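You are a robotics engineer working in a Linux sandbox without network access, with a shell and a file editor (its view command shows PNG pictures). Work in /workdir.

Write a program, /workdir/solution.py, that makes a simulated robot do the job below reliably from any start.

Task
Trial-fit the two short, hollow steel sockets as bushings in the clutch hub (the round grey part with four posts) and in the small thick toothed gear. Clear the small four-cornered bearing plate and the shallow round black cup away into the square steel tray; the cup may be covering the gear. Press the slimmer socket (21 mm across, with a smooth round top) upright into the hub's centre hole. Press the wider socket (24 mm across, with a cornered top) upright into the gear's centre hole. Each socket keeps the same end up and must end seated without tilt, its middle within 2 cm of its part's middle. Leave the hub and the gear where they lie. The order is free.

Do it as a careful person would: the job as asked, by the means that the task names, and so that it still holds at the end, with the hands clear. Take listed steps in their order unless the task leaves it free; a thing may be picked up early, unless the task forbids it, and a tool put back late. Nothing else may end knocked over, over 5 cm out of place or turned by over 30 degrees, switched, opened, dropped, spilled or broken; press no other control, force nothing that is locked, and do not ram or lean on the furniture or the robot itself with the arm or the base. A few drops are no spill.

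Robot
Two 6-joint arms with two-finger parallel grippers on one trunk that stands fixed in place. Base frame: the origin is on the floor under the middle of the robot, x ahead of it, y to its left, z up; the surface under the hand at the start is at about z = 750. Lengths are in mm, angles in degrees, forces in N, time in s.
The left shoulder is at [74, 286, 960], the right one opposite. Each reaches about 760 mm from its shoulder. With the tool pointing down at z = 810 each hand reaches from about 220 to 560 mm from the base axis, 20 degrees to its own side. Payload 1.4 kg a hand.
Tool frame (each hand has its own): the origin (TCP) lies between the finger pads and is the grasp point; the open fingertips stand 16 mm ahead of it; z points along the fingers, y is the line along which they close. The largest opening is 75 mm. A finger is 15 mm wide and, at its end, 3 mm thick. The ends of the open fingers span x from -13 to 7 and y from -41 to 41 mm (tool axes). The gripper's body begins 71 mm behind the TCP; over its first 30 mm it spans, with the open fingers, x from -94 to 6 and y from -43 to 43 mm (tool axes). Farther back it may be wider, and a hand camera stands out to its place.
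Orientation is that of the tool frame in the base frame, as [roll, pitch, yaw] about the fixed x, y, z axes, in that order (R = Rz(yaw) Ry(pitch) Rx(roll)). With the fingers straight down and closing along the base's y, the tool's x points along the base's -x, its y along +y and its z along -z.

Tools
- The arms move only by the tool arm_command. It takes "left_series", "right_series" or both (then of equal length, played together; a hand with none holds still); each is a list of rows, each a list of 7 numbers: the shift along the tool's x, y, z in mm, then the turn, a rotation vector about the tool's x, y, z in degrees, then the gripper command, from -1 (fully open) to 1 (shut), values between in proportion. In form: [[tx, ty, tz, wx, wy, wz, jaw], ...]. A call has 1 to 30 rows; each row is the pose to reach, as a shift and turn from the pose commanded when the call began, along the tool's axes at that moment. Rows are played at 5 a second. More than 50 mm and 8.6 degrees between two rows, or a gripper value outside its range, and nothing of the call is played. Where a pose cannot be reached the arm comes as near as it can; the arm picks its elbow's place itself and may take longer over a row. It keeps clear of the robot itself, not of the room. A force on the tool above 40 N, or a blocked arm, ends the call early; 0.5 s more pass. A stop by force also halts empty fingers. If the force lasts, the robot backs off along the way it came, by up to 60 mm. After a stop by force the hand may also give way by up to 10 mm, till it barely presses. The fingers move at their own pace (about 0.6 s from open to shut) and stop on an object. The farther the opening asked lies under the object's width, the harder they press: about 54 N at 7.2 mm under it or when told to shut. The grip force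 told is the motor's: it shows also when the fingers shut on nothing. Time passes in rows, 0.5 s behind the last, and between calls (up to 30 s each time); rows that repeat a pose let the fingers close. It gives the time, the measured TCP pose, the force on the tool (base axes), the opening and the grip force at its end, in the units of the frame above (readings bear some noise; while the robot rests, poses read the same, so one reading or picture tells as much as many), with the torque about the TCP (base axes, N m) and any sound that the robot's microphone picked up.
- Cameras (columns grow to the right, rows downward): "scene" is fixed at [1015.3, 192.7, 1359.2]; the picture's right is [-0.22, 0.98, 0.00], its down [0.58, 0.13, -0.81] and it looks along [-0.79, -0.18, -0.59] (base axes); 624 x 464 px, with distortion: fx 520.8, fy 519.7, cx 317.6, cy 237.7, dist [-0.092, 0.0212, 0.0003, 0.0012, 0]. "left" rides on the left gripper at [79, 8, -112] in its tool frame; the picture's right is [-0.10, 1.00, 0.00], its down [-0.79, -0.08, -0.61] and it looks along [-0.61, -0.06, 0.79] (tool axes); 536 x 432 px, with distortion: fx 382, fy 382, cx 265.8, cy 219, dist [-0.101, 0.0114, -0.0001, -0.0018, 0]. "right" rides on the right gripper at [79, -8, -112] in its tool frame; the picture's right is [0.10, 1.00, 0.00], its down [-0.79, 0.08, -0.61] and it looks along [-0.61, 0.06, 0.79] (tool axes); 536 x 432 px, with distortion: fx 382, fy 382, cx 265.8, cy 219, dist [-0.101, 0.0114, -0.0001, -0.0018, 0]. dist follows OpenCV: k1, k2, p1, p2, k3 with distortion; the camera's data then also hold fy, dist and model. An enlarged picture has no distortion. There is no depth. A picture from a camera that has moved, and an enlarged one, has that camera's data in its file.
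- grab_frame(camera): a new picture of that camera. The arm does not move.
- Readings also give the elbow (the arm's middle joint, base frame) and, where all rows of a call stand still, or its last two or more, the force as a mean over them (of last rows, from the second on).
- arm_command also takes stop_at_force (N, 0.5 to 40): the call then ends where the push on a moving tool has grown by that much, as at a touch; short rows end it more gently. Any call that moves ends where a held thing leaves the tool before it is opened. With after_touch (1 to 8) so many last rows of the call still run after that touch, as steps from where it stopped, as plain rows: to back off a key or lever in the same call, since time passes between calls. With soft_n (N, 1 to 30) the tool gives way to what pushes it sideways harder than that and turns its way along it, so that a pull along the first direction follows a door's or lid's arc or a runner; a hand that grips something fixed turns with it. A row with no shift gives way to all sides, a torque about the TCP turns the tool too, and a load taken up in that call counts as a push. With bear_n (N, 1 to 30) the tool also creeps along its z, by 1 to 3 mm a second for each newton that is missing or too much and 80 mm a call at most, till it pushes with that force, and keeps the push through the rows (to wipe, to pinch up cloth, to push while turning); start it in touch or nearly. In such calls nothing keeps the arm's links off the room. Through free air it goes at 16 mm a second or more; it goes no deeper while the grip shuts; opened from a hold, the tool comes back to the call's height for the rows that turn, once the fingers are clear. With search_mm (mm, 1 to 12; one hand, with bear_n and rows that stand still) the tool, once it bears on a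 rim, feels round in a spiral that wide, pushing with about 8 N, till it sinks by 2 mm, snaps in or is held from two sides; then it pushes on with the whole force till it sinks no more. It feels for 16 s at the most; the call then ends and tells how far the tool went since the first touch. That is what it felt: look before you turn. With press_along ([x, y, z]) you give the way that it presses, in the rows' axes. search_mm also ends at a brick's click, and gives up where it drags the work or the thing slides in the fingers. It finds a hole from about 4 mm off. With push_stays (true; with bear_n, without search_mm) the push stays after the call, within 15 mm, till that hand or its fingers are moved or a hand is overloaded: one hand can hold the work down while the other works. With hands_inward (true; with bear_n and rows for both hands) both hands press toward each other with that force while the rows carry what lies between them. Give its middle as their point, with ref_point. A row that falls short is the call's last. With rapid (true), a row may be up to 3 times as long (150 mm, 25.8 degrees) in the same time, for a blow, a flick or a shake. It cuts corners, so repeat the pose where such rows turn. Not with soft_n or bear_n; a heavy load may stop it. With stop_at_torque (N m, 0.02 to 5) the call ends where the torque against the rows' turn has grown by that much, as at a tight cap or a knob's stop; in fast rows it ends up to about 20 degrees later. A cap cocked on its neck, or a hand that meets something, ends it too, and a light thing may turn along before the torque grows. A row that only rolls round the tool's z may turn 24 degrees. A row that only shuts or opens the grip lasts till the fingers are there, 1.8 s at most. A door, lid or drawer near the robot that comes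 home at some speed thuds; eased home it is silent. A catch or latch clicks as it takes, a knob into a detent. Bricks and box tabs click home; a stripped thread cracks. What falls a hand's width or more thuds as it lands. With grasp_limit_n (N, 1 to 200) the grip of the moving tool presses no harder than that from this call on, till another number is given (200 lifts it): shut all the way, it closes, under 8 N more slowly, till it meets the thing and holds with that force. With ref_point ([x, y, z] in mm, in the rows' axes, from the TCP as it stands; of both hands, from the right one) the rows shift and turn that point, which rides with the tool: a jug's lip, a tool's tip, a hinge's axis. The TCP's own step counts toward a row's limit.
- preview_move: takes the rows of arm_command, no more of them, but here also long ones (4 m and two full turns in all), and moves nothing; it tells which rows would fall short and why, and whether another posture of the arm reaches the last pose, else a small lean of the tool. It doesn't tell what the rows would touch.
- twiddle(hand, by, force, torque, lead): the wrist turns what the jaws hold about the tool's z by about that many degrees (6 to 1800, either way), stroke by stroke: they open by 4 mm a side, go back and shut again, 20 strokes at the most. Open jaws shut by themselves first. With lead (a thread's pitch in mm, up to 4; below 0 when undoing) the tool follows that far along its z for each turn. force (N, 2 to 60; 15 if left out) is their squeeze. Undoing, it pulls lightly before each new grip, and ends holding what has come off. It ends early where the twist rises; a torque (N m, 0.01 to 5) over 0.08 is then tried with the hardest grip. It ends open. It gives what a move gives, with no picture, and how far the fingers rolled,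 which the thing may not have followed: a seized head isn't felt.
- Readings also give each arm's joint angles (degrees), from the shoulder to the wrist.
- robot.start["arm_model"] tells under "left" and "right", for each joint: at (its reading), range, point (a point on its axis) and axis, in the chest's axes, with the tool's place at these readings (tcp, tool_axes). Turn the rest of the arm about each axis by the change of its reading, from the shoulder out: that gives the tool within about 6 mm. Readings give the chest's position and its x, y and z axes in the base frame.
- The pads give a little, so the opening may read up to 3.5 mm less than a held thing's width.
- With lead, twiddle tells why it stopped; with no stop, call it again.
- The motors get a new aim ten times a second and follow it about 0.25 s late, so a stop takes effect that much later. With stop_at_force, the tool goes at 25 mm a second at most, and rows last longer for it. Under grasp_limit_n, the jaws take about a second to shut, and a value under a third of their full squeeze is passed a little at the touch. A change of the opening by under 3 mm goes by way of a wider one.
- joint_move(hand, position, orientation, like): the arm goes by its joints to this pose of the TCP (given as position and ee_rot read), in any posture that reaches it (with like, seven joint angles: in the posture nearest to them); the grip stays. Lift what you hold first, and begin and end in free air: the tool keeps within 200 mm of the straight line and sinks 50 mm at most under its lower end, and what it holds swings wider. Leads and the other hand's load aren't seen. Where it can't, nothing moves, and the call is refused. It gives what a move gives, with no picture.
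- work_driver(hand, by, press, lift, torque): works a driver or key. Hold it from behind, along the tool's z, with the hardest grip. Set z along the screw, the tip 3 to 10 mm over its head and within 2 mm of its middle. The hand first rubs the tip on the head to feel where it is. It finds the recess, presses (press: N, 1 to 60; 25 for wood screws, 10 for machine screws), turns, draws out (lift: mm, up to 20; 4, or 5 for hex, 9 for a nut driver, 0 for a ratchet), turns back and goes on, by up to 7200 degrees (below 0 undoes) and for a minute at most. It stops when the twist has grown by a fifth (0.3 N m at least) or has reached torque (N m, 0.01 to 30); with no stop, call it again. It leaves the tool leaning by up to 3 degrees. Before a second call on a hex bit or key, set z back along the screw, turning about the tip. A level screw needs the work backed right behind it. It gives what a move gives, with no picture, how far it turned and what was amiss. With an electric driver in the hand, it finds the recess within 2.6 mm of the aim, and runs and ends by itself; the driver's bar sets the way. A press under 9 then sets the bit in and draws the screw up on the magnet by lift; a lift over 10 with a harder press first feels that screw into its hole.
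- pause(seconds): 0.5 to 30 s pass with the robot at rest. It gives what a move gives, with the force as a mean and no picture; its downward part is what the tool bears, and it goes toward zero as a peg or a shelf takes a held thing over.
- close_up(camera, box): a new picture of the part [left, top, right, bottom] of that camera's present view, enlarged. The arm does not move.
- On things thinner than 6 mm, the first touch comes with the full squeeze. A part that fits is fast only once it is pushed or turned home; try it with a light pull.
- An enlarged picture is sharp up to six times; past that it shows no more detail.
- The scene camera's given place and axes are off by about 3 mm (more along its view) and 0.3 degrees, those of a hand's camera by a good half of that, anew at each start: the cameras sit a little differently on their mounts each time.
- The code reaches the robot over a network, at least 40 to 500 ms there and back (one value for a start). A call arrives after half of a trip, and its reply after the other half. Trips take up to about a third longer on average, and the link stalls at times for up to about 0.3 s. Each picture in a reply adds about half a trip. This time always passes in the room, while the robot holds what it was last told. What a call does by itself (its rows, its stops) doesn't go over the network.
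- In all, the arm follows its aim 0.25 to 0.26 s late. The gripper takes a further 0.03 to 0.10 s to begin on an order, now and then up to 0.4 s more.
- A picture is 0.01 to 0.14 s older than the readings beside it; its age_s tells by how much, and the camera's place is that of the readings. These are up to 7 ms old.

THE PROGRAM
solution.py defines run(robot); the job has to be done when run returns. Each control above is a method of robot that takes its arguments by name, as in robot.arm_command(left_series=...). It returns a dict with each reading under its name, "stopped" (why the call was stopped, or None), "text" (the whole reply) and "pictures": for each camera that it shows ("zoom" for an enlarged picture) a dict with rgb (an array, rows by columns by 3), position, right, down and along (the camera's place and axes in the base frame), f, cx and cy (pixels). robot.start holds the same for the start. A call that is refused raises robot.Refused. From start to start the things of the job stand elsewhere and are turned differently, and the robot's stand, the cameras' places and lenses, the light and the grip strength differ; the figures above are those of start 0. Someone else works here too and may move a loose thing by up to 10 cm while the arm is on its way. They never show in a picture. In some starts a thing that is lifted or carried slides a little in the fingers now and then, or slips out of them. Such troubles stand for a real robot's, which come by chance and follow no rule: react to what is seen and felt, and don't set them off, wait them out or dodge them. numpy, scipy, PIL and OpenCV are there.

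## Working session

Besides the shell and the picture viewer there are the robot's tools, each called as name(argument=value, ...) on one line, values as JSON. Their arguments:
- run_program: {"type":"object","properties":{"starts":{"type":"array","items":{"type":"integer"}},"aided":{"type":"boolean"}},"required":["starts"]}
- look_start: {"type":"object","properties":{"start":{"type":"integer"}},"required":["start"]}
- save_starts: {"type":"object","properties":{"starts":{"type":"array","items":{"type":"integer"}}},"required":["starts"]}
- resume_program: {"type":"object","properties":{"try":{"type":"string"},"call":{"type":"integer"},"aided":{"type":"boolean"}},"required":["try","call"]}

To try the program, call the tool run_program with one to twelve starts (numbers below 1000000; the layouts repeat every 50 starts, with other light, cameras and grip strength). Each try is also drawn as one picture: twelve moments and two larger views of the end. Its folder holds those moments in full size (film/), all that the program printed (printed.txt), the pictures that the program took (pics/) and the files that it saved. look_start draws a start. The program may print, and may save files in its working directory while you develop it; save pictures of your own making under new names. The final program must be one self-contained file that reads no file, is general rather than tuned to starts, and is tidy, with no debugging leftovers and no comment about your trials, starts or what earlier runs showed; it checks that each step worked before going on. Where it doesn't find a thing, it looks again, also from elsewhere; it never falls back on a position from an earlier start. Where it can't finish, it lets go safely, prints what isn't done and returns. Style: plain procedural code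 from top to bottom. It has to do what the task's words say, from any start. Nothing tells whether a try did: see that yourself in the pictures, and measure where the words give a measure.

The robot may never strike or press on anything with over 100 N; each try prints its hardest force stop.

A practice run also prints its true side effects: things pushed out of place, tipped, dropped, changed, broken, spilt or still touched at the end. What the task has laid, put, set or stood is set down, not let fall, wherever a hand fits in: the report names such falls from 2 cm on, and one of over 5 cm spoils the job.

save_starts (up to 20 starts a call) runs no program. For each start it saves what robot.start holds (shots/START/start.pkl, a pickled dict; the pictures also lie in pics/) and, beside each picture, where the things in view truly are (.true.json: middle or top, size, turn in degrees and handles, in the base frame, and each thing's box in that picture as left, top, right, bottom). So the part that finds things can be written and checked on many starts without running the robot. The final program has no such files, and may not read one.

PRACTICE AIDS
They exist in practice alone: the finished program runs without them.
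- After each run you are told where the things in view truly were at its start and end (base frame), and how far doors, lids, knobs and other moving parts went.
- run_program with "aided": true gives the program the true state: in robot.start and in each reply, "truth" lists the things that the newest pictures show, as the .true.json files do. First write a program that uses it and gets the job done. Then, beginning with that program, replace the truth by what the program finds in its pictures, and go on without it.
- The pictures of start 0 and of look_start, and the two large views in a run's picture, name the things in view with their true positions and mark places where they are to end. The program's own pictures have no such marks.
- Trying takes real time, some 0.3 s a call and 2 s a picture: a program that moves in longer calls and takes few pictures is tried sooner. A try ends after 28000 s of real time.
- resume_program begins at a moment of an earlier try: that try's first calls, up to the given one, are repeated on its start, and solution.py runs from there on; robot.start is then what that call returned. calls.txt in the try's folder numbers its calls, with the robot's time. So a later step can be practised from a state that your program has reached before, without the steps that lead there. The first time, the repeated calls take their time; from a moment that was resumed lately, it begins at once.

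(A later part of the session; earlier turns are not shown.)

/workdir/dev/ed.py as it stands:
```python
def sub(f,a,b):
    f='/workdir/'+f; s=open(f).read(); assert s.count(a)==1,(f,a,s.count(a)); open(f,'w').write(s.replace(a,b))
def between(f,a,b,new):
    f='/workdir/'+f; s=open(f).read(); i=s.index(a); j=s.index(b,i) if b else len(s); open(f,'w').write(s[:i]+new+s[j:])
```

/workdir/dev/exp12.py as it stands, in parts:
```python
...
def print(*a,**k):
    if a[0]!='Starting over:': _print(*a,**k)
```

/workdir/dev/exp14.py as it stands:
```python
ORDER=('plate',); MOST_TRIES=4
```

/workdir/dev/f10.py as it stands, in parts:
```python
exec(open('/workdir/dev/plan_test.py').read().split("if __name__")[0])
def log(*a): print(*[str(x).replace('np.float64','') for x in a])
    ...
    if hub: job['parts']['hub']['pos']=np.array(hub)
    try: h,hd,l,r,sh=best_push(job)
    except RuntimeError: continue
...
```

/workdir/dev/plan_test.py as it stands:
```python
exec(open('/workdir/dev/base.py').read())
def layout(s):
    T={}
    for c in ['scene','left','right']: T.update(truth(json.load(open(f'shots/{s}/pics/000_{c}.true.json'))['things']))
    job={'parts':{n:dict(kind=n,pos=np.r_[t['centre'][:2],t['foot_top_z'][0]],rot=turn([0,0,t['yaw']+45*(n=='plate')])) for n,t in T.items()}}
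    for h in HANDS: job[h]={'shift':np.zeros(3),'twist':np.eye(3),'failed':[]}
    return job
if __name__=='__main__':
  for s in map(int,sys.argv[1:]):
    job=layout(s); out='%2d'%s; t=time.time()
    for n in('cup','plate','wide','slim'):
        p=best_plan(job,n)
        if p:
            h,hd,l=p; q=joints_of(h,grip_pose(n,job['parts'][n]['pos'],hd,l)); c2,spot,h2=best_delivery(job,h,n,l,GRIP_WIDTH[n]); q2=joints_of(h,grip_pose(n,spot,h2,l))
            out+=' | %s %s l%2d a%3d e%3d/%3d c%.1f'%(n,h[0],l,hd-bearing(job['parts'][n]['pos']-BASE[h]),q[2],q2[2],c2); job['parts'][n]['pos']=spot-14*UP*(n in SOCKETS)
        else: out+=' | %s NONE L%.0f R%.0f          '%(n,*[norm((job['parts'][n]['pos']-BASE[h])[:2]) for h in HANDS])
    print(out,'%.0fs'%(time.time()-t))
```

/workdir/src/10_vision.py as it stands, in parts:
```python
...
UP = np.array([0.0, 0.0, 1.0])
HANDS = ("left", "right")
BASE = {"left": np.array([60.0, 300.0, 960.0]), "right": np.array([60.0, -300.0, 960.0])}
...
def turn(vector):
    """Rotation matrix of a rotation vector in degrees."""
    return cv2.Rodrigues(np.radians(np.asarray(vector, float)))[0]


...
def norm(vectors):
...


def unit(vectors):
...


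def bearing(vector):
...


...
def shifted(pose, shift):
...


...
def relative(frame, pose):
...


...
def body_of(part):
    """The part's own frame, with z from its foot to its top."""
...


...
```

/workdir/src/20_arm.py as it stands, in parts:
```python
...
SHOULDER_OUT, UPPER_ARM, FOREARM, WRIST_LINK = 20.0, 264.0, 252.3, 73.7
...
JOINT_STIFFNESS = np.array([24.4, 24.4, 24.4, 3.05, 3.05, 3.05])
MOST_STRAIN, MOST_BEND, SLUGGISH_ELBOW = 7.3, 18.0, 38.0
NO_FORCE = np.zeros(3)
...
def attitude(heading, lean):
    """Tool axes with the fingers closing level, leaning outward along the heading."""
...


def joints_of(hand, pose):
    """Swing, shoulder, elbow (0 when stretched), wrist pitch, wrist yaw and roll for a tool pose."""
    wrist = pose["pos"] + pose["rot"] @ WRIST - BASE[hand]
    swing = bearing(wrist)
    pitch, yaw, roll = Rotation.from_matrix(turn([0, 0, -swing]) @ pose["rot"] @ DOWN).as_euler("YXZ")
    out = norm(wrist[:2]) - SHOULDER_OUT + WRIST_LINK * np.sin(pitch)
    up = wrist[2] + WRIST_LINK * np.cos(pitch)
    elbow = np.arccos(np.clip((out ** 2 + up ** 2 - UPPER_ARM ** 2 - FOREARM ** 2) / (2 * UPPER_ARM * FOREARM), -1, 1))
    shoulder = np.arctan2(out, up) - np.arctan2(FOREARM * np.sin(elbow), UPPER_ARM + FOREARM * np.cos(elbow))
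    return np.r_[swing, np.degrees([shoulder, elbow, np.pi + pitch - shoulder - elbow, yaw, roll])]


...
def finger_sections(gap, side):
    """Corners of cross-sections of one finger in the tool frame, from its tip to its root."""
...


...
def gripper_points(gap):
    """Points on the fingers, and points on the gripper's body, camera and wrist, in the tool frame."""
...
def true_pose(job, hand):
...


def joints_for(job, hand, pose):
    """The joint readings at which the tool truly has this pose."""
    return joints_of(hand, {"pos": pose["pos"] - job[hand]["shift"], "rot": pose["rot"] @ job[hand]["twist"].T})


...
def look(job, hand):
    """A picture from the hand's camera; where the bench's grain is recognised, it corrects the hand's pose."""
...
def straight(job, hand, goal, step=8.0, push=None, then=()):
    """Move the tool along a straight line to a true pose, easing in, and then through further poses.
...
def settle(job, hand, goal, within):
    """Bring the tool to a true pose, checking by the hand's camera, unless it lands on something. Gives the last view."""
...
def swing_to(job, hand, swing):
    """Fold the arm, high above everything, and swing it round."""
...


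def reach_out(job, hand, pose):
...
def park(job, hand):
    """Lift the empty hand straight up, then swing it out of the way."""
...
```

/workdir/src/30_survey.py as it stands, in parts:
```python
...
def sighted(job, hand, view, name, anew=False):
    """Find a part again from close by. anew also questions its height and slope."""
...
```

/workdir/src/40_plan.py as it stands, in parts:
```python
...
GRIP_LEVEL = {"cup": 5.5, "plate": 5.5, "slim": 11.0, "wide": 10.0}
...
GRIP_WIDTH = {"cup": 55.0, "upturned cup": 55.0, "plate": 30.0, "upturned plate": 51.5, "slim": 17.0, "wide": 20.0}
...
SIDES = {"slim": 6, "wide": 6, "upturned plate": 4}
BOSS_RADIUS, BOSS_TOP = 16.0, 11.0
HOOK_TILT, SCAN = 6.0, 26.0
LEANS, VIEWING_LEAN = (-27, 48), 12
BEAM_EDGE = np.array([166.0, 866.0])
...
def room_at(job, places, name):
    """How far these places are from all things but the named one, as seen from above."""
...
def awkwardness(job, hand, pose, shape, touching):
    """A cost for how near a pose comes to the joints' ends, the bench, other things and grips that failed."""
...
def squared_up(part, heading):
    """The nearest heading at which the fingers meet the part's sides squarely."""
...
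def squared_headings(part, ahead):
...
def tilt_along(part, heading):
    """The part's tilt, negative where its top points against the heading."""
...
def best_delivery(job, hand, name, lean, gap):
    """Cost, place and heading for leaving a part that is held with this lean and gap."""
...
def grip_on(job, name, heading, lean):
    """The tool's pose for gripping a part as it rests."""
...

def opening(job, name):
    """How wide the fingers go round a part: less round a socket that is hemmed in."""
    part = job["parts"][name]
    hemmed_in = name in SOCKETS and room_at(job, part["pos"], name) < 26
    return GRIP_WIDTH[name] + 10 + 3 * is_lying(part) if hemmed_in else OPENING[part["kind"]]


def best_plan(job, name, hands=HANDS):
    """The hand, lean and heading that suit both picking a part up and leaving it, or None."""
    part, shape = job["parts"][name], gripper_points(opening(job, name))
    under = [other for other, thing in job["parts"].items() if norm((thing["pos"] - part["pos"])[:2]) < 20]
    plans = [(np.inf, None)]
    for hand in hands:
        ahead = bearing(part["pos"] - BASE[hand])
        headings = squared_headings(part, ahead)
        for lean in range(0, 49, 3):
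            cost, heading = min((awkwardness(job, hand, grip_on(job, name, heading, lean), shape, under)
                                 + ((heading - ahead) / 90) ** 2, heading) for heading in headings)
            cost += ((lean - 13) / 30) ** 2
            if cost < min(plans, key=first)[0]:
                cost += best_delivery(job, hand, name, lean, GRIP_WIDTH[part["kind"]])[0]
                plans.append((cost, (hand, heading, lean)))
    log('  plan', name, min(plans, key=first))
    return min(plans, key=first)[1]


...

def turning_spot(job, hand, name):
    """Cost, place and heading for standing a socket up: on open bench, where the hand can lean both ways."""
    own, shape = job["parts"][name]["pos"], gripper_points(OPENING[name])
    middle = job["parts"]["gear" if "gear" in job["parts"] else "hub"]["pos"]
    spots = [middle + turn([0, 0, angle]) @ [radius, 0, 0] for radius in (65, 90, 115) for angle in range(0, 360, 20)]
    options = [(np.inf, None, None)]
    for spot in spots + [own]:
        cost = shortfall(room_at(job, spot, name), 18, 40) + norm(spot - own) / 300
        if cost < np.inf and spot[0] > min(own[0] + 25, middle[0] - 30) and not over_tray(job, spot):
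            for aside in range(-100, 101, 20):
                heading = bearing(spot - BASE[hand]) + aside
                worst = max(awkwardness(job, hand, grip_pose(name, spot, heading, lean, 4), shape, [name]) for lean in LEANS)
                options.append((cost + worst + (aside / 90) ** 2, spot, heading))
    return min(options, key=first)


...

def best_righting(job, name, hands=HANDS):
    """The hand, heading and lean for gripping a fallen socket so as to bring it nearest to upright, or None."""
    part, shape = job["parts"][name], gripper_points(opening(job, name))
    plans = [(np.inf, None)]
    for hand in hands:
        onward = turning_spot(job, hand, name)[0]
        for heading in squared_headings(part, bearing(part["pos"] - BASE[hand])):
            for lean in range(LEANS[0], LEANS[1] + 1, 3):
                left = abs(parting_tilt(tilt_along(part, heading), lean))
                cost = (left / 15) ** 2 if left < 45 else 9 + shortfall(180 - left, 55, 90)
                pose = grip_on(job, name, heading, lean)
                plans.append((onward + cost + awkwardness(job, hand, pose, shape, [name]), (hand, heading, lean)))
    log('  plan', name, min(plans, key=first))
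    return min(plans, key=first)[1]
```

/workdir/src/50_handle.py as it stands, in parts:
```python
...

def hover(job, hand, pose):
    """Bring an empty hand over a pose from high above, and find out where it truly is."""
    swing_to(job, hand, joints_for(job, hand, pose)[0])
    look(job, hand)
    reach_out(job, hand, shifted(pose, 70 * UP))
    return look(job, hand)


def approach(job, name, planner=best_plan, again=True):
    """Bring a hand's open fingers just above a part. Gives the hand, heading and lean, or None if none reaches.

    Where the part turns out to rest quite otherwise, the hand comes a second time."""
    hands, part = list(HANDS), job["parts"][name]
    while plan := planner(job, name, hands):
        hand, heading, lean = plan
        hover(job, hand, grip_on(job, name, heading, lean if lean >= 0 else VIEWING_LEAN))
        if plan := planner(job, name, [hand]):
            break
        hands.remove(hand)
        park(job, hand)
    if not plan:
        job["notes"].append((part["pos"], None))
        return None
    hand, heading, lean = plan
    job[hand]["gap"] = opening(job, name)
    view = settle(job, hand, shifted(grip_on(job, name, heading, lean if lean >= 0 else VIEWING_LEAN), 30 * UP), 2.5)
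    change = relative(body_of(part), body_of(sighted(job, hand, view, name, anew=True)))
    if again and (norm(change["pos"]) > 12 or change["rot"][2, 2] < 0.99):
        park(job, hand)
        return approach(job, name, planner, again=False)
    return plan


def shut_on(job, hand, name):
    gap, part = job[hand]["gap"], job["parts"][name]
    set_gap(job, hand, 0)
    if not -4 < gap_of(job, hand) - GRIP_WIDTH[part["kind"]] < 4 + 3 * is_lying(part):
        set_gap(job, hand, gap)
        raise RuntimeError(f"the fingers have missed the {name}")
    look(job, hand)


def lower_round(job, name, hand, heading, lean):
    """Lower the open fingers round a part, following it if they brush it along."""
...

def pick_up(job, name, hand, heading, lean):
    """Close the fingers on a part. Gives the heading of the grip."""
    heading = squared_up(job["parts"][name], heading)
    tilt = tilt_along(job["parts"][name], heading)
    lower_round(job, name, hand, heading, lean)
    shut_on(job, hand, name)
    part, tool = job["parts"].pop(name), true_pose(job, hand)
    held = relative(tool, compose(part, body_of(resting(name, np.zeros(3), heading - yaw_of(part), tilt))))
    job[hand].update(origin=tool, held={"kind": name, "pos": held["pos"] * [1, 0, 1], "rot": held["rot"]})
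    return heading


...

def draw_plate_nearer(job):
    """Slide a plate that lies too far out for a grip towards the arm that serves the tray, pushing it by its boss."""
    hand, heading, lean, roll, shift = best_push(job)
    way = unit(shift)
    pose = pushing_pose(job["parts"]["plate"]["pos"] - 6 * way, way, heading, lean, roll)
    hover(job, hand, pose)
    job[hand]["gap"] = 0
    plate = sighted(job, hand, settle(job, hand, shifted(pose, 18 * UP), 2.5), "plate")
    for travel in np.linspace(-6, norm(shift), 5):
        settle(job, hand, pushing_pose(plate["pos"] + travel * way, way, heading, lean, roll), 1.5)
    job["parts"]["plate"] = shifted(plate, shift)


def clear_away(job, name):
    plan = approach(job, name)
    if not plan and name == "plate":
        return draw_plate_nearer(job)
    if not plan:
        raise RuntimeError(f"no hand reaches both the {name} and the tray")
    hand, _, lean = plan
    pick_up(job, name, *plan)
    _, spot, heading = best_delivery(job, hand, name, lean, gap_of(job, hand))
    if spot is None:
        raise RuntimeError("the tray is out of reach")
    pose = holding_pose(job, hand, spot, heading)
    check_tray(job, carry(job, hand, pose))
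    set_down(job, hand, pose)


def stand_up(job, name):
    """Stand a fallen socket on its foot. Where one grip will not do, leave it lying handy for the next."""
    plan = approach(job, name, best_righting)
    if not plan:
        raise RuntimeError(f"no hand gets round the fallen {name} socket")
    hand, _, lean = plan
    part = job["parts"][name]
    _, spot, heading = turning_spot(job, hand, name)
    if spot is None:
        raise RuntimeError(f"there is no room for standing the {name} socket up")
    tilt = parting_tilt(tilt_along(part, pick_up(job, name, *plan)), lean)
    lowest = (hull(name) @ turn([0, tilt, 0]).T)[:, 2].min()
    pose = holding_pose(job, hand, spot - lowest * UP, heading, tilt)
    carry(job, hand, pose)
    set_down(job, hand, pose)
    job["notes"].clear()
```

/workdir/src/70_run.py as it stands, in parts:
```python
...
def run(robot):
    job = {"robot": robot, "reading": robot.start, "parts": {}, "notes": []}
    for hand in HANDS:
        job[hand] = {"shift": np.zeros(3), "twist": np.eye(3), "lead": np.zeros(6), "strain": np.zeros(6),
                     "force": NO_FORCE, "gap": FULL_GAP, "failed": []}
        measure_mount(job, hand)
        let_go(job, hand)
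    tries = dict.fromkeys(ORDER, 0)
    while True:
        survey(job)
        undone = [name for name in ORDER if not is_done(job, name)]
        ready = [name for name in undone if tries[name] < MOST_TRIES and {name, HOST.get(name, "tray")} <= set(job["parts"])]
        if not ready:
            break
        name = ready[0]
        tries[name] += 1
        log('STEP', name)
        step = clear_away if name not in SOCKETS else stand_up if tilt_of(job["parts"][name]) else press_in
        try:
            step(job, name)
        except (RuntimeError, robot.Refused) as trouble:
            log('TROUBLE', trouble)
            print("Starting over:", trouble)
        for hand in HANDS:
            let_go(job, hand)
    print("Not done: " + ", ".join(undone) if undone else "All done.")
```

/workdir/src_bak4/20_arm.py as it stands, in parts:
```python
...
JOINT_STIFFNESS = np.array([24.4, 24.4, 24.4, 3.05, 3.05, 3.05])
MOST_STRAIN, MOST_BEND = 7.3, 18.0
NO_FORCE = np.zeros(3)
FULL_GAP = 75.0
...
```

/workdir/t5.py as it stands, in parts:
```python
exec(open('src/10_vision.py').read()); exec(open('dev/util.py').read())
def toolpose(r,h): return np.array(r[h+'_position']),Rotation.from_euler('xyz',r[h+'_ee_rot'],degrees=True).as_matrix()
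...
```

```bash
cd /workdir && cat > /tmp/e.py <<'E'
exec(open('/workdir/dev/ed.py').read())
V='src/10_vision.py'; A='src/20_arm.py'; S='src/30_survey.py'; P='src/40_plan.py'; H='src/50_handle.py'; R='src/60_press.py'
sub(A,'def joints_of(hand, pose):','def joints_of(hand, pose, least_elbow=0.0):')
sub(A,'''    elbow = np.arccos(np.clip((out ** 2 + up ** 2 - UPPER_ARM ** 2 - FOREARM ** 2) / (2 * UPPER_ARM * FOREARM), -1, 1))
''','''    cosine = (out ** 2 + up ** 2 - UPPER_ARM ** 2 - FOREARM ** 2) / (2 * UPPER_ARM * FOREARM)
    elbow = max(np.arccos(np.clip(cosine, -1, 1)), np.radians(least_elbow))
''')
sub(A,'''    """The joint readings at which the tool truly has this pose."""
    return joints_of(hand, {"pos": pose["pos"] - job[hand]["shift"], "rot": pose["rot"] @ job[hand]["twist"].T})''','''    """The joint readings at which the tool truly has this pose, or falls short of it rather than lock the elbow."""
    read = {"pos": pose["pos"] - job[hand]["shift"], "rot": pose["rot"] @ job[hand]["twist"].T}
    return joints_of(hand, read, LEAST_ELBOW)''')
sub(A,'''MOST_STRAIN, MOST_BEND, SLUGGISH_ELBOW = 7.3, 18.0, 38.0''','''MOST_STRAIN, MOST_BEND = 7.3, 18.0
LEAST_ELBOW, SLUGGISH_ELBOW = 13.0, 38.0''')
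between(P,'def best_plan','def turning_spot','''def best_plan(job, name, hands):
    """The hand, lean and heading that suit both picking a part up and leaving it, or None."""
    part, shape = job["parts"][name], gripper_points(opening(job, name))
    under = [other for other, thing in job["parts"].items() if norm((thing["pos"] - part["pos"])[:2]) < 20]
    plans = [(np.inf, None)]
    for hand, lean in itertools.product(hands, range(0, job["most lean"] + 1, 3)):
        ahead = bearing(part["pos"] - BASE[hand])
        cost, heading = min((awkwardness(job, hand, grip_on(job, name, heading, lean), shape, under)
                             + ((heading - ahead) / 90) ** 2, heading) for heading in squared_headings(part, ahead))
        cost += ((lean - 13) / 30) ** 2
        if cost < min(plans, key=first)[0]:
            cost += best_delivery(job, hand, name, lean, GRIP_WIDTH[part["kind"]])[0]
            plans.append((cost, grip_plan(job, name, hand, heading, lean)))
    log('  plan', name, min(plans, key=first)[0], list((min(plans, key=first)[1] or {}).values())[:3])
    return min(plans, key=first)[1]


def pushing_pose(foot, way, rot):
    """The tool's pose, rolled onto its side, with the shut fingers set to push the plate's boss that way."""
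    lower_finger = finger_sections(0, -np.sign(rot[2, 1]))[:2] @ rot.T
    across = 0.5 + np.clip(way @ rot[:, 0], -0.42, 0.42)
    tip, root = (1 - across) * lower_finger[:, 1] + across * lower_finger[:, 3]
    touch = tip + (root - tip) * (BOSS_TOP - GRIP_LEVEL["plate"]) / (root - tip)[2]
    return {"pos": foot - BOSS_RADIUS * way + BOSS_TOP * UP - touch, "rot": rot}


def best_push(job, name, hands):
    """The hand, pose and shift that best bring the plate nearer to the arm that serves the tray, or None.

    Rolled onto its side, a hand reaches farther than it can grip."""
    foot, shape = job["parts"][name]["pos"], gripper_points(0)
    home = min(BASE.values(), key=lambda base: norm(base - job["parts"]["tray"]["pos"]))
    room = min(room_at(job, foot, name) - 0.5, 33)
    plans = [(np.inf, None)]
    for shift in [turn([0, 0, angle]) @ [length, 0, 0] for angle in range(0, 360, 15) for length in (25, 50)]:
        way, gain = unit(shift), norm(foot - home) - norm(foot + shift - home)
        if gain > 8 and room_at(job, np.linspace(foot, foot + shift, 12), name) > room:
            for hand, aside, lean, roll in itertools.product(hands, (-15, 0, 15), range(36, 58, 3), (-90, 90)):
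                rot = attitude(bearing(foot - BASE[hand]) + aside, lean) @ turn([0, 0, roll])
                poses = [pushing_pose(place, way, rot) for place in np.linspace(foot - RUN_UP * way, foot + shift, 3)]
                cost = max(awkwardness(job, hand, pose, shape, [name]) for pose in poses)
                plans.append((cost + (lean / 35) ** 2 - gain / 30, {"hand": hand, "shift": shift, "pose": poses[0]}))
    log('  drag', min(plans, key=first)[0], list((min(plans, key=first)[1] or {}).values())[:2])
    return min(plans, key=first)[1]


''')
sub(P,'BOSS_RADIUS, BOSS_TOP = 16.0, 11.0','BOSS_RADIUS, BOSS_TOP, RUN_UP = 16.0, 11.0, 3.0')
sub(P,'''def opening(''','''def grip_plan(job, name, hand, heading, lean):
    """A plan for a grip, with the pose above which the hand's camera gets a good view of the part."""
    return {"hand": hand, "heading": heading, "lean": lean,
            "pose": grip_on(job, name, heading, lean if lean >= 0 else VIEWING_LEAN)}


def opening(''')
sub(P,'def best_righting(job, name, hands=HANDS):','def best_righting(job, name, hands):')
sub(P,'''                pose = grip_on(job, name, heading, lean)
                plans.append((onward + cost + awkwardness(job, hand, pose, shape, [name]), (hand, heading, lean)))
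    log('  plan', name, min(plans, key=first))
''','''                cost += onward + awkwardness(job, hand, grip_on(job, name, heading, lean), shape, [name])
                plans.append((cost, grip_plan(job, name, hand, heading, lean)))
    log('  plan', name, min(plans, key=first)[0], list((min(plans, key=first)[1] or {}).values())[:3])
''')
between(H,'def hover','def shut_on','''def hover(job, name, planner):
    """Bring the best hand over a part from high above, and plan anew once it has seen where it truly is.

    Gives the plan, or None if no hand reaches."""
    hands = list(HANDS)
    while plan := planner(job, name, hands):
        hand = plan["hand"]
        swing_to(job, hand, joints_for(job, hand, plan["pose"])[0])
        look(job, hand)
        reach_out(job, hand, shifted(plan["pose"], 70 * UP))
        look(job, hand)
        if plan := planner(job, name, [hand]):
            break
        hands.remove(hand)
        park(job, hand)
    return plan


def approach(job, name, planner, again=True):
    """Bring a hand's open fingers just above a part. Gives the plan, or None if no hand reaches.

    Where the part turns out to rest quite otherwise, the hand comes a second time."""
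    part, plan = job["parts"][name], hover(job, name, planner)
    if not plan:
        job["notes"].append((part["pos"], None))
        return None
    hand = plan["hand"]
    job[hand]["gap"] = opening(job, name)
    view = settle(job, hand, shifted(plan["pose"], 30 * UP), 2.5)
    change = relative(body_of(part), body_of(sighted(job, hand, view, name, anew=True)))
    if again and (norm(change["pos"]) > 12 or change["rot"][2, 2] < 0.99):
        park(job, hand)
        return approach(job, name, planner, again=False)
    return plan


''')
sub(H,'''def pick_up(job, name, hand, heading, lean):
    """Close the fingers on a part. Gives the heading of the grip."""
    heading = squared_up(job["parts"][name], heading)
    tilt = tilt_along(job["parts"][name], heading)
    lower_round(job, name, hand, heading, lean)
''','''def pick_up(job, name, plan):
    """Close the fingers on a part. Gives the heading of the grip."""
    hand, heading = plan["hand"], squared_up(job["parts"][name], plan["heading"])
    tilt = tilt_along(job["parts"][name], heading)
    lower_round(job, name, hand, heading, plan["lean"])
''')
between(H,'def draw_plate_nearer','''    _, spot, heading = best_delivery''','''def push_plate_nearer(job):
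    """Slide a plate that lies too far out for a grip, bearing lightly on it behind its boss."""
    plan, foot = hover(job, "plate", best_push), job["parts"]["plate"]["pos"]
    if not plan:
        job["most lean"] = FLATTEST_LEAN
        raise RuntimeError("the plate is out of easy reach")
    hand, way = plan["hand"], unit(plan["shift"])
    job[hand]["gap"] = 0
    job[hand]["failed"].append(plan["pose"])
    plate = sighted(job, hand, settle(job, hand, shifted(plan["pose"], 20 * UP), 3), "plate")
    pose = shifted(plan["pose"], plate["pos"] - foot)
    settle(job, hand, shifted(pose, 4 * UP), 2.5)
    for travel in np.linspace(0, RUN_UP + norm(plan["shift"]), 4):
        straight(job, hand, shifted(pose, travel * way), 3, push=-3 * UP + 2 * way * (travel > 0))
        look(job, hand)
    straight(job, hand, shifted(true_pose(job, hand), 5 * UP), push=NO_FORCE)
    job["parts"]["plate"] = shifted(plate, plan["shift"])


def clear_away(job, name):
    plan = approach(job, name, best_plan)
    if not plan and name == "plate":
        return push_plate_nearer(job)
    if not plan:
        raise RuntimeError(f"no hand reaches both the {name} and the tray")
    hand, lean = plan["hand"], plan["lean"]
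    pick_up(job, name, plan)
''')
sub(H,'''    hand, _, lean = plan
    part = job["parts"][name]
''','''    hand, part = plan["hand"], job["parts"][name]
''')
sub(H,'pick_up(job, name, *plan)), lean)','pick_up(job, name, plan)), plan["lean"])')
sub(R,'approach(job, name)','approach(job, name, best_plan)')
sub(R,'''    hand, heading, lean = plan
''','''    hand, lean = plan["hand"], plan["lean"]
''')
sub(R,'pick_up(job, name, *plan)','pick_up(job, name, plan)')
sub(P,'LEANS, VIEWING_LEAN = (-27, 48), 12','LEANS, VIEWING_LEAN, FLATTEST_LEAN = (-27, 48), 12, 54')
sub('src/70_run.py','"notes": []}','"notes": [], "most lean": LEANS[1]}')
for f in ('plan_test','f8','f10'):
    s=open(f'/workdir/dev/{f}.py').read()
s=open('/workdir/dev/f10.py').read(); s=s[:s.index('    try: h,hd')]+'''    p=best_push(job,'plate',HANDS)
    if p: print(s,joints_of(p['hand'],p['pose']).round(),np.degrees(np.arccos(-p['pose']['rot'][2,2])),time.time()-t); job['parts']['plate']['pos']+=p['shift']
    else: job['most lean']=54
    best_plan(job,'plate',HANDS)
'''
open('/workdir/dev/f10.py','w').write(s)
sub('dev/plan_test.py',"job={'parts'","job={'most lean':48,'parts'")
E
python /tmp/e.py; python dev/f10.py; ./build.sh dev/exp14.py; grep -B3 -m1 TROUBLE runs/036_start25/log.txt | cut -c1-160; grep -c "TRUE plate" runs/036_start25/log.txt; grep -m3 "TRUE plate" runs/036_start25/log.txt
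```

```text
[(509, 3), (590, 39), (505, 55), (481, 23)]
  drag 3.3373289319344757 ['right', array([-12.5 ,  21.65,   0.  ])]
8 [ 20.  85.  25.  13.   6. -86.] 57.00000000000001 0.9312379360198975
  plan plate 3.3014792228026755 ['left', (-22.5), 48]
  drag 1.9324349832152468 ['left', array([-48.3 ,  12.94,   0.  ])]
25 [-23.  83.  27.  17.  12.  99.] 54.0 1.7234539985656738
  plan plate 2.1119310208078814 ['left', (-48.4), 48]
  drag 1.8555522297960003 ['left', array([-48.3 ,  12.94,   0.  ])]
39 [-23.  83.  27.  17.  12.  99.] 54.0 1.7080652713775635
  plan plate 1.8407434737881354 ['left', (-24.4), 45]
  drag 0.8189375274950075 ['left', array([-43.3,  25. ,   0. ])]
3 [-19.  78.  35.  16.  -3.  88.] 50.99999999999999 2.043668270111084
  plan plate 1.4373008186761094 ['left', (-9.3), 39]
  drag inf []
  plan plate 5.204379390894462 ['left', (-23.7), 54]
    look pic 28 l None tool [718.4  25.1 787.3] [ 86.2  -0.2 -50.7] shift [-4.8  6.2  2.4] [-2.   2.1 -2.8]
    zoom pic 29 left
  sighted plate [706.8  29.3 750. ] [ 9.4 10.4  0. ] [0. 0.] 0.37 yaw 56.2 0
TROUBLE the plate is not where it was thought to be
23
      TRUE plate [700.0, 19.0, 756.0] -90.0 0 [750.0, 762.0]
      TRUE plate [699.0, 19.0, 756.0] -90.0 0 [750.0, 762.0]
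      TRUE plate [694.0, 20.0, 756.0] -88.0 0 [750.0, 762.0]
```

run_program(starts=[8,58,108,25,75,39,89,53], aided=true)

```text
start 8: the program ran to its end; ended at 426 s after 180 calls; force stops 0; side effects: none; picture: runs/037_start8/film.png
truly, at the start (base frame, mm): clutch lifter plate middle [700.0, 19.0, 756.0], turned -90.0 degrees; steel soaking tray middle [475.0, 272.0, 770.0], turned 38.0 degrees; socket middle [501.0, 78.0, 764.0], turned 119.0 degrees; clutch hub middle [590.0, 39.0, 766.0], turned 2.0 degrees; oil spinner cup middle [510.0, -110.0, 772.0], turned -90.0 degrees; socket middle [464.0, -242.0, 764.0], turned -10.0 degrees; primary drive gear middle [510.0, -110.0, 757.0], turned -90.0 degrees; wire brush middle [415.0, -470.0, 770.0], turned 88.0 degrees
truly, at the end (base frame, mm): clutch lifter plate middle [494.0, 243.0, 760.0], turned -66.0 degrees; steel soaking tray middle [475.0, 272.0, 770.0], turned 38.0 degrees; socket middle [501.0, 78.0, 764.0], turned 119.0 degrees; clutch hub middle [590.0, 39.0, 766.0], turned 2.0 degrees; oil spinner cup middle [510.0, -110.0, 772.0], turned -90.0 degrees; socket middle [464.0, -242.0, 764.0], turned -10.0 degrees; primary drive gear middle [510.0, -110.0, 757.0], turned -90.0 degrees; wire brush middle [415.0, -470.0, 770.0], turned 88.0 degrees; oily grey rag middle [440.0, -750.0, 758.0], its own corners [[501.0, -673.0, 751.0], [535.0, -762.0, 751.0], [411.0, -856.0, 751.0], [351.0, -739.0, 749.0]], 72% lying open
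All done.
real 916 s, cpu 103, calls 180, pics 105

start 58: the program ran to its end; ended at 215 s after 117 calls; force stops 0; side effects: none; picture: runs/037_start58/film.png
truly, at the start (base frame, mm): clutch lifter plate middle [700.0, 19.0, 756.0], turned -90.0 degrees; steel soaking tray middle [475.0, 272.0, 770.0], turned 38.0 degrees; socket middle [501.0, 78.0, 764.0], turned 119.0 degrees; clutch hub middle [590.0, 39.0, 766.0], turned 2.0 degrees; oil spinner cup middle [510.0, -110.0, 772.0], turned -90.0 degrees; socket middle [464.0, -242.0, 764.0], turned -10.0 degrees; primary drive gear middle [510.0, -110.0, 757.0], turned -90.0 degrees; wire brush middle [415.0, -470.0, 770.0], turned 88.0 degrees; blue plastic scraper middle [524.0, -444.0, 761.0], turned 85.0 degrees
truly, at the end (base frame, mm): clutch lifter plate middle [700.0, 19.0, 756.0], turned -90.0 degrees; steel soaking tray middle [475.0, 272.0, 770.0], turned 38.0 degrees; socket middle [501.0, 78.0, 764.0], turned 119.0 degrees; clutch hub middle [590.0, 39.0, 766.0], turned 2.0 degrees; oil spinner cup middle [510.0, -110.0, 772.0], turned -90.0 degrees; socket middle [464.0, -242.0, 764.0], turned -10.0 degrees; primary drive gear middle [510.0, -110.0, 757.0], turned -90.0 degrees; wire brush middle [415.0, -470.0, 770.0], turned 88.0 degrees; oily grey rag middle [440.0, -750.0, 758.0], its own corners [[501.0, -673.0, 751.0], [535.0, -762.0, 751.0], [411.0, -856.0, 751.0], [351.0, -739.0, 749.0]], 72% lying open
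Starting over: the plate is out of easy reach
Starting over: the plate is out of easy reach
Starting over: the plate is out of easy reach
Starting over: the plate is out of easy reach
Not done: plate
real 653 s, cpu 143, calls 117, pics 111

start 108: the program ran to its end; ended at 328 s after 170 calls; force stops 8, the hardest at 40 N; side effects: none; picture: runs/037_start108/film.png
truly, at the start (base frame, mm): clutch lifter plate middle [700.0, 19.0, 756.0], turned -90.0 degrees; steel soaking tray middle [475.0, 272.0, 770.0], turned 38.0 degrees; socket middle [501.0, 78.0, 764.0], turned 119.0 degrees; clutch hub middle [590.0, 39.0, 766.0], turned 2.0 degrees; oil spinner cup middle [510.0, -110.0, 772.0], turned -90.0 degrees; socket middle [464.0, -242.0, 764.0], turned -10.0 degrees; primary drive gear middle [510.0, -110.0, 757.0], turned -90.0 degrees; wire brush middle [415.0, -470.0, 770.0], turned 88.0 degrees
truly, at the end (base frame, mm): clutch lifter plate middle [703.0, 16.0, 756.0], turned -89.0 degrees; steel soaking tray middle [475.0, 272.0, 770.0], turned 38.0 degrees; socket middle [501.0, 78.0, 764.0], turned 119.0 degrees; clutch hub middle [590.0, 39.0, 766.0], turned 2.0 degrees; oil spinner cup middle [510.0, -110.0, 772.0], turned -90.0 degrees; socket middle [464.0, -242.0, 764.0], turned -10.0 degrees; primary drive gear middle [510.0, -110.0, 757.0], turned -90.0 degrees; wire brush middle [415.0, -470.0, 770.0], turned 88.0 degrees; oily grey rag middle [440.0, -750.0, 758.0], its own corners [[501.0, -673.0, 751.0], [535.0, -762.0, 751.0], [411.0, -856.0, 751.0], [351.0, -739.0, 749.0]], 72% lying open
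Starting over: the left arm was stopped: stopped in row 9 (left hand): the force on the tool passed its limit at 40 N (the readings are from after the stop); the commanded pose is now the measured one
While letting go: the left arm was stopped: stopped in row 15 (left hand): the force on the tool passed its limit at 40 N (the readings are from after the stop); the commanded pose is now the measured one
Starting over: the left arm was stopped: stopped in row 7 (left hand): the force on the tool passed its limit at 40 N (the readings are from after the stop); the commanded pose is now the measured one
While letting go: the left arm was stopped: stopped in row 9 (left hand): the force on the tool passed its limit at 40 N (the readings are from after the stop); the commanded pose is now the measured one
While letting go: the left arm was stopped: stopped in row 7 (left hand): the force on the tool passed its limit at 40 N (the readings are from after the stop); the commanded pose is now the measured one
While letting go: the left arm was stopped: stopped in row 5 (left hand): the force on the tool passed its limit at 40 N (the readings are from after the stop); the commanded pose is now the measured one
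Starting over: the left arm was stopped: stopped in row 3 (left hand): the force on the tool passed its limit at 40 N (the readings are from after the stop); the commanded pose is now the measured one
While letting go: the left arm was stopped: stopped in row 10 (left hand): the force on the tool passed its limit at 40 N (the readings are from after the stop); the commanded pose is now the measured one
Starting over: the plate is out of easy reach
Not done: plate
real 825 s, cpu 157, calls 170, pics 128

start 25: the program ran to its end; ended at 245 s after 125 calls; force stops 0; side effects: none; picture: runs/037_start25/film.png
truly, at the start (base frame, mm): clutch lifter plate middle [700.0, 19.0, 756.0], turned -90.0 degrees; steel soaking tray middle [449.0, 287.0, 770.0], turned 29.0 degrees; socket middle [394.0, 140.0, 764.0], turned 155.0 degrees; clutch hub middle [505.0, 55.0, 766.0], turned 176.0 degrees; oil spinner cup middle [510.0, -110.0, 772.0], turned -90.0 degrees; socket middle [533.0, -293.0, 764.0], turned -35.0 degrees; primary drive gear middle [510.0, -110.0, 757.0], turned -90.0 degrees; wire brush middle [415.0, -470.0, 770.0], turned 88.0 degrees; blue plastic scraper middle [524.0, -444.0, 761.0], turned 85.0 degrees
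truly, at the end (base frame, mm): clutch lifter plate middle [464.0, 255.0, 760.0], turned -48.0 degrees; steel soaking tray middle [449.0, 287.0, 770.0], turned 29.0 degrees; socket middle [394.0, 140.0, 764.0], turned 155.0 degrees; clutch hub middle [505.0, 55.0, 766.0], turned 176.0 degrees; oil spinner cup middle [510.0, -110.0, 772.0], turned -90.0 degrees; socket middle [533.0, -293.0, 764.0], turned -35.0 degrees; primary drive gear middle [510.0, -110.0, 757.0], turned -90.0 degrees; wire brush middle [415.0, -470.0, 770.0], turned 88.0 degrees; oily grey rag middle [440.0, -750.0, 758.0], its own corners [[501.0, -673.0, 751.0], [535.0, -762.0, 751.0], [411.0, -856.0, 751.0], [351.0, -739.0, 749.0]], 72% lying open
All done.
real 646 s, cpu 110, calls 125, pics 90

start 75: the program ran to its end; ended at 242 s after 134 calls; force stops 0; side effects: none; picture: runs/037_start75/film.png
truly, at the start (base frame, mm): clutch lifter plate middle [700.0, 19.0, 756.0], turned -90.0 degrees; steel soaking tray middle [449.0, 287.0, 770.0], turned 29.0 degrees; socket middle [394.0, 140.0, 764.0], turned 155.0 degrees; clutch hub middle [505.0, 55.0, 766.0], turned 176.0 degrees; oil spinner cup middle [510.0, -110.0, 772.0], turned -90.0 degrees; socket middle [533.0, -293.0, 764.0], turned -35.0 degrees; primary drive gear middle [510.0, -110.0, 757.0], turned -90.0 degrees; wire brush middle [415.0, -470.0, 770.0], turned 88.0 degrees
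truly, at the end (base frame, mm): clutch lifter plate middle [464.0, 254.0, 760.0], turned -51.0 degrees; steel soaking tray middle [449.0, 287.0, 770.0], turned 29.0 degrees; socket middle [394.0, 140.0, 764.0], turned 155.0 degrees; clutch hub middle [505.0, 55.0, 766.0], turned 176.0 degrees; oil spinner cup middle [510.0, -110.0, 772.0], turned -90.0 degrees; socket middle [533.0, -293.0, 764.0], turned -35.0 degrees; primary drive gear middle [510.0, -110.0, 757.0], turned -90.0 degrees; wire brush middle [415.0, -470.0, 770.0], turned 88.0 degrees; oily grey rag middle [440.0, -750.0, 758.0], its own corners [[501.0, -673.0, 751.0], [535.0, -762.0, 751.0], [411.0, -856.0, 751.0], [351.0, -739.0, 749.0]], 72% lying open
All done.
real 662 s, cpu 113, calls 134, pics 93

start 39: the program ran to its end; ended at 322 s after 169 calls; force stops 0; side effects: none; picture: runs/037_start39/film.png
truly, at the start (base frame, mm): clutch lifter plate middle [700.0, 19.0, 756.0], turned -90.0 degrees; steel soaking tray middle [461.0, 253.0, 770.0], turned -52.0 degrees; socket middle [409.0, -86.0, 764.0], turned 144.0 degrees; clutch hub middle [481.0, 23.0, 766.0], turned 26.0 degrees; oil spinner cup middle [510.0, -110.0, 772.0], turned -90.0 degrees; socket middle [525.0, -282.0, 764.0], turned -98.0 degrees; primary drive gear middle [510.0, -110.0, 757.0], turned -90.0 degrees; wire brush middle [415.0, -470.0, 770.0], turned 88.0 degrees
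truly, at the end (base frame, mm): clutch lifter plate middle [482.0, 224.0, 760.0], turned -53.0 degrees; steel soaking tray middle [461.0, 253.0, 770.0], turned -52.0 degrees; socket middle [409.0, -86.0, 764.0], turned 144.0 degrees; clutch hub middle [481.0, 23.0, 766.0], turned 26.0 degrees; oil spinner cup middle [510.0, -110.0, 772.0], turned -90.0 degrees; socket middle [525.0, -282.0, 764.0], turned -98.0 degrees; primary drive gear middle [510.0, -110.0, 757.0], turned -90.0 degrees; wire brush middle [415.0, -470.0, 770.0], turned 88.0 degrees; oily grey rag middle [440.0, -750.0, 758.0], its own corners [[501.0, -673.0, 751.0], [535.0, -762.0, 751.0], [411.0, -856.0, 751.0], [351.0, -739.0, 749.0]], 72% lying open
Starting over: row 1 steps farther than a row can; nothing moved
All done.
real 790 s, cpu 125, calls 168, pics 118

start 89: the program ran to its end; ended at 284 s after 158 calls; force stops 0; side effects: none; picture: runs/037_start89/film.png
truly, at the start (base frame, mm): clutch lifter plate middle [700.0, 19.0, 756.0], turned -90.0 degrees; steel soaking tray middle [461.0, 253.0, 770.0], turned -52.0 degrees; socket middle [409.0, -86.0, 764.0], turned 144.0 degrees; clutch hub middle [481.0, 23.0, 766.0], turned 26.0 degrees; oil spinner cup middle [510.0, -110.0, 772.0], turned -90.0 degrees; socket middle [525.0, -282.0, 764.0], turned -98.0 degrees; primary drive gear middle [510.0, -110.0, 757.0], turned -90.0 degrees; wire brush middle [415.0, -470.0, 770.0], turned 88.0 degrees; blue plastic scraper middle [524.0, -444.0, 761.0], turned 85.0 degrees
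truly, at the end (base frame, mm): clutch lifter plate middle [482.0, 225.0, 760.0], turned -66.0 degrees; steel soaking tray middle [461.0, 253.0, 770.0], turned -52.0 degrees; socket middle [409.0, -86.0, 764.0], turned 144.0 degrees; clutch hub middle [481.0, 23.0, 766.0], turned 26.0 degrees; oil spinner cup middle [510.0, -110.0, 772.0], turned -90.0 degrees; socket middle [525.0, -282.0, 764.0], turned -98.0 degrees; primary drive gear middle [510.0, -110.0, 757.0], turned -90.0 degrees; wire brush middle [415.0, -470.0, 770.0], turned 88.0 degrees; oily grey rag middle [440.0, -750.0, 758.0], its own corners [[501.0, -673.0, 751.0], [535.0, -762.0, 751.0], [411.0, -856.0, 751.0], [351.0, -739.0, 749.0]], 72% lying open
Starting over: row 1 steps farther than a row can; nothing moved
While letting go: row 1 steps farther than a row can; nothing moved
All done.
real 792 s, cpu 127, calls 156, pics 113

start 53: the program ran to its end; ended at 330 s after 144 calls; force stops 0; side effects: none; picture: runs/037_start53/film.png
truly, at the start (base frame, mm): clutch lifter plate middle [689.0, 47.0, 756.0], turned 177.0 degrees; steel soaking tray middle [445.0, 259.0, 770.0], turned -119.0 degrees; socket middle [403.0, 10.0, 764.0], turned -79.0 degrees; clutch hub middle [509.0, 3.0, 766.0], turned -73.0 degrees; oil spinner cup middle [510.0, -110.0, 772.0], turned -90.0 degrees; socket middle [419.0, -241.0, 764.0], turned -135.0 degrees; primary drive gear middle [510.0, -110.0, 757.0], turned -90.0 degrees; wire brush middle [415.0, -470.0, 770.0], turned 88.0 degrees
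truly, at the end (base frame, mm): clutch lifter plate middle [460.0, 292.0, 760.0], turned -177.0 degrees; steel soaking tray middle [445.0, 259.0, 770.0], turned -119.0 degrees; socket middle [403.0, 10.0, 764.0], turned -79.0 degrees; clutch hub middle [509.0, 3.0, 766.0], turned -73.0 degrees; oil spinner cup middle [510.0, -110.0, 772.0], turned -90.0 degrees; socket middle [419.0, -241.0, 764.0], turned -135.0 degrees; primary drive gear middle [510.0, -110.0, 757.0], turned -90.0 degrees; wire brush middle [415.0, -470.0, 770.0], turned 88.0 degrees; oily grey rag middle [440.0, -750.0, 758.0], its own corners [[501.0, -673.0, 751.0], [535.0, -762.0, 751.0], [411.0, -856.0, 751.0], [351.0, -739.0, 749.0]], 72% lying open
All done.
real 775 s, cpu 115, calls 144, pics 97
```

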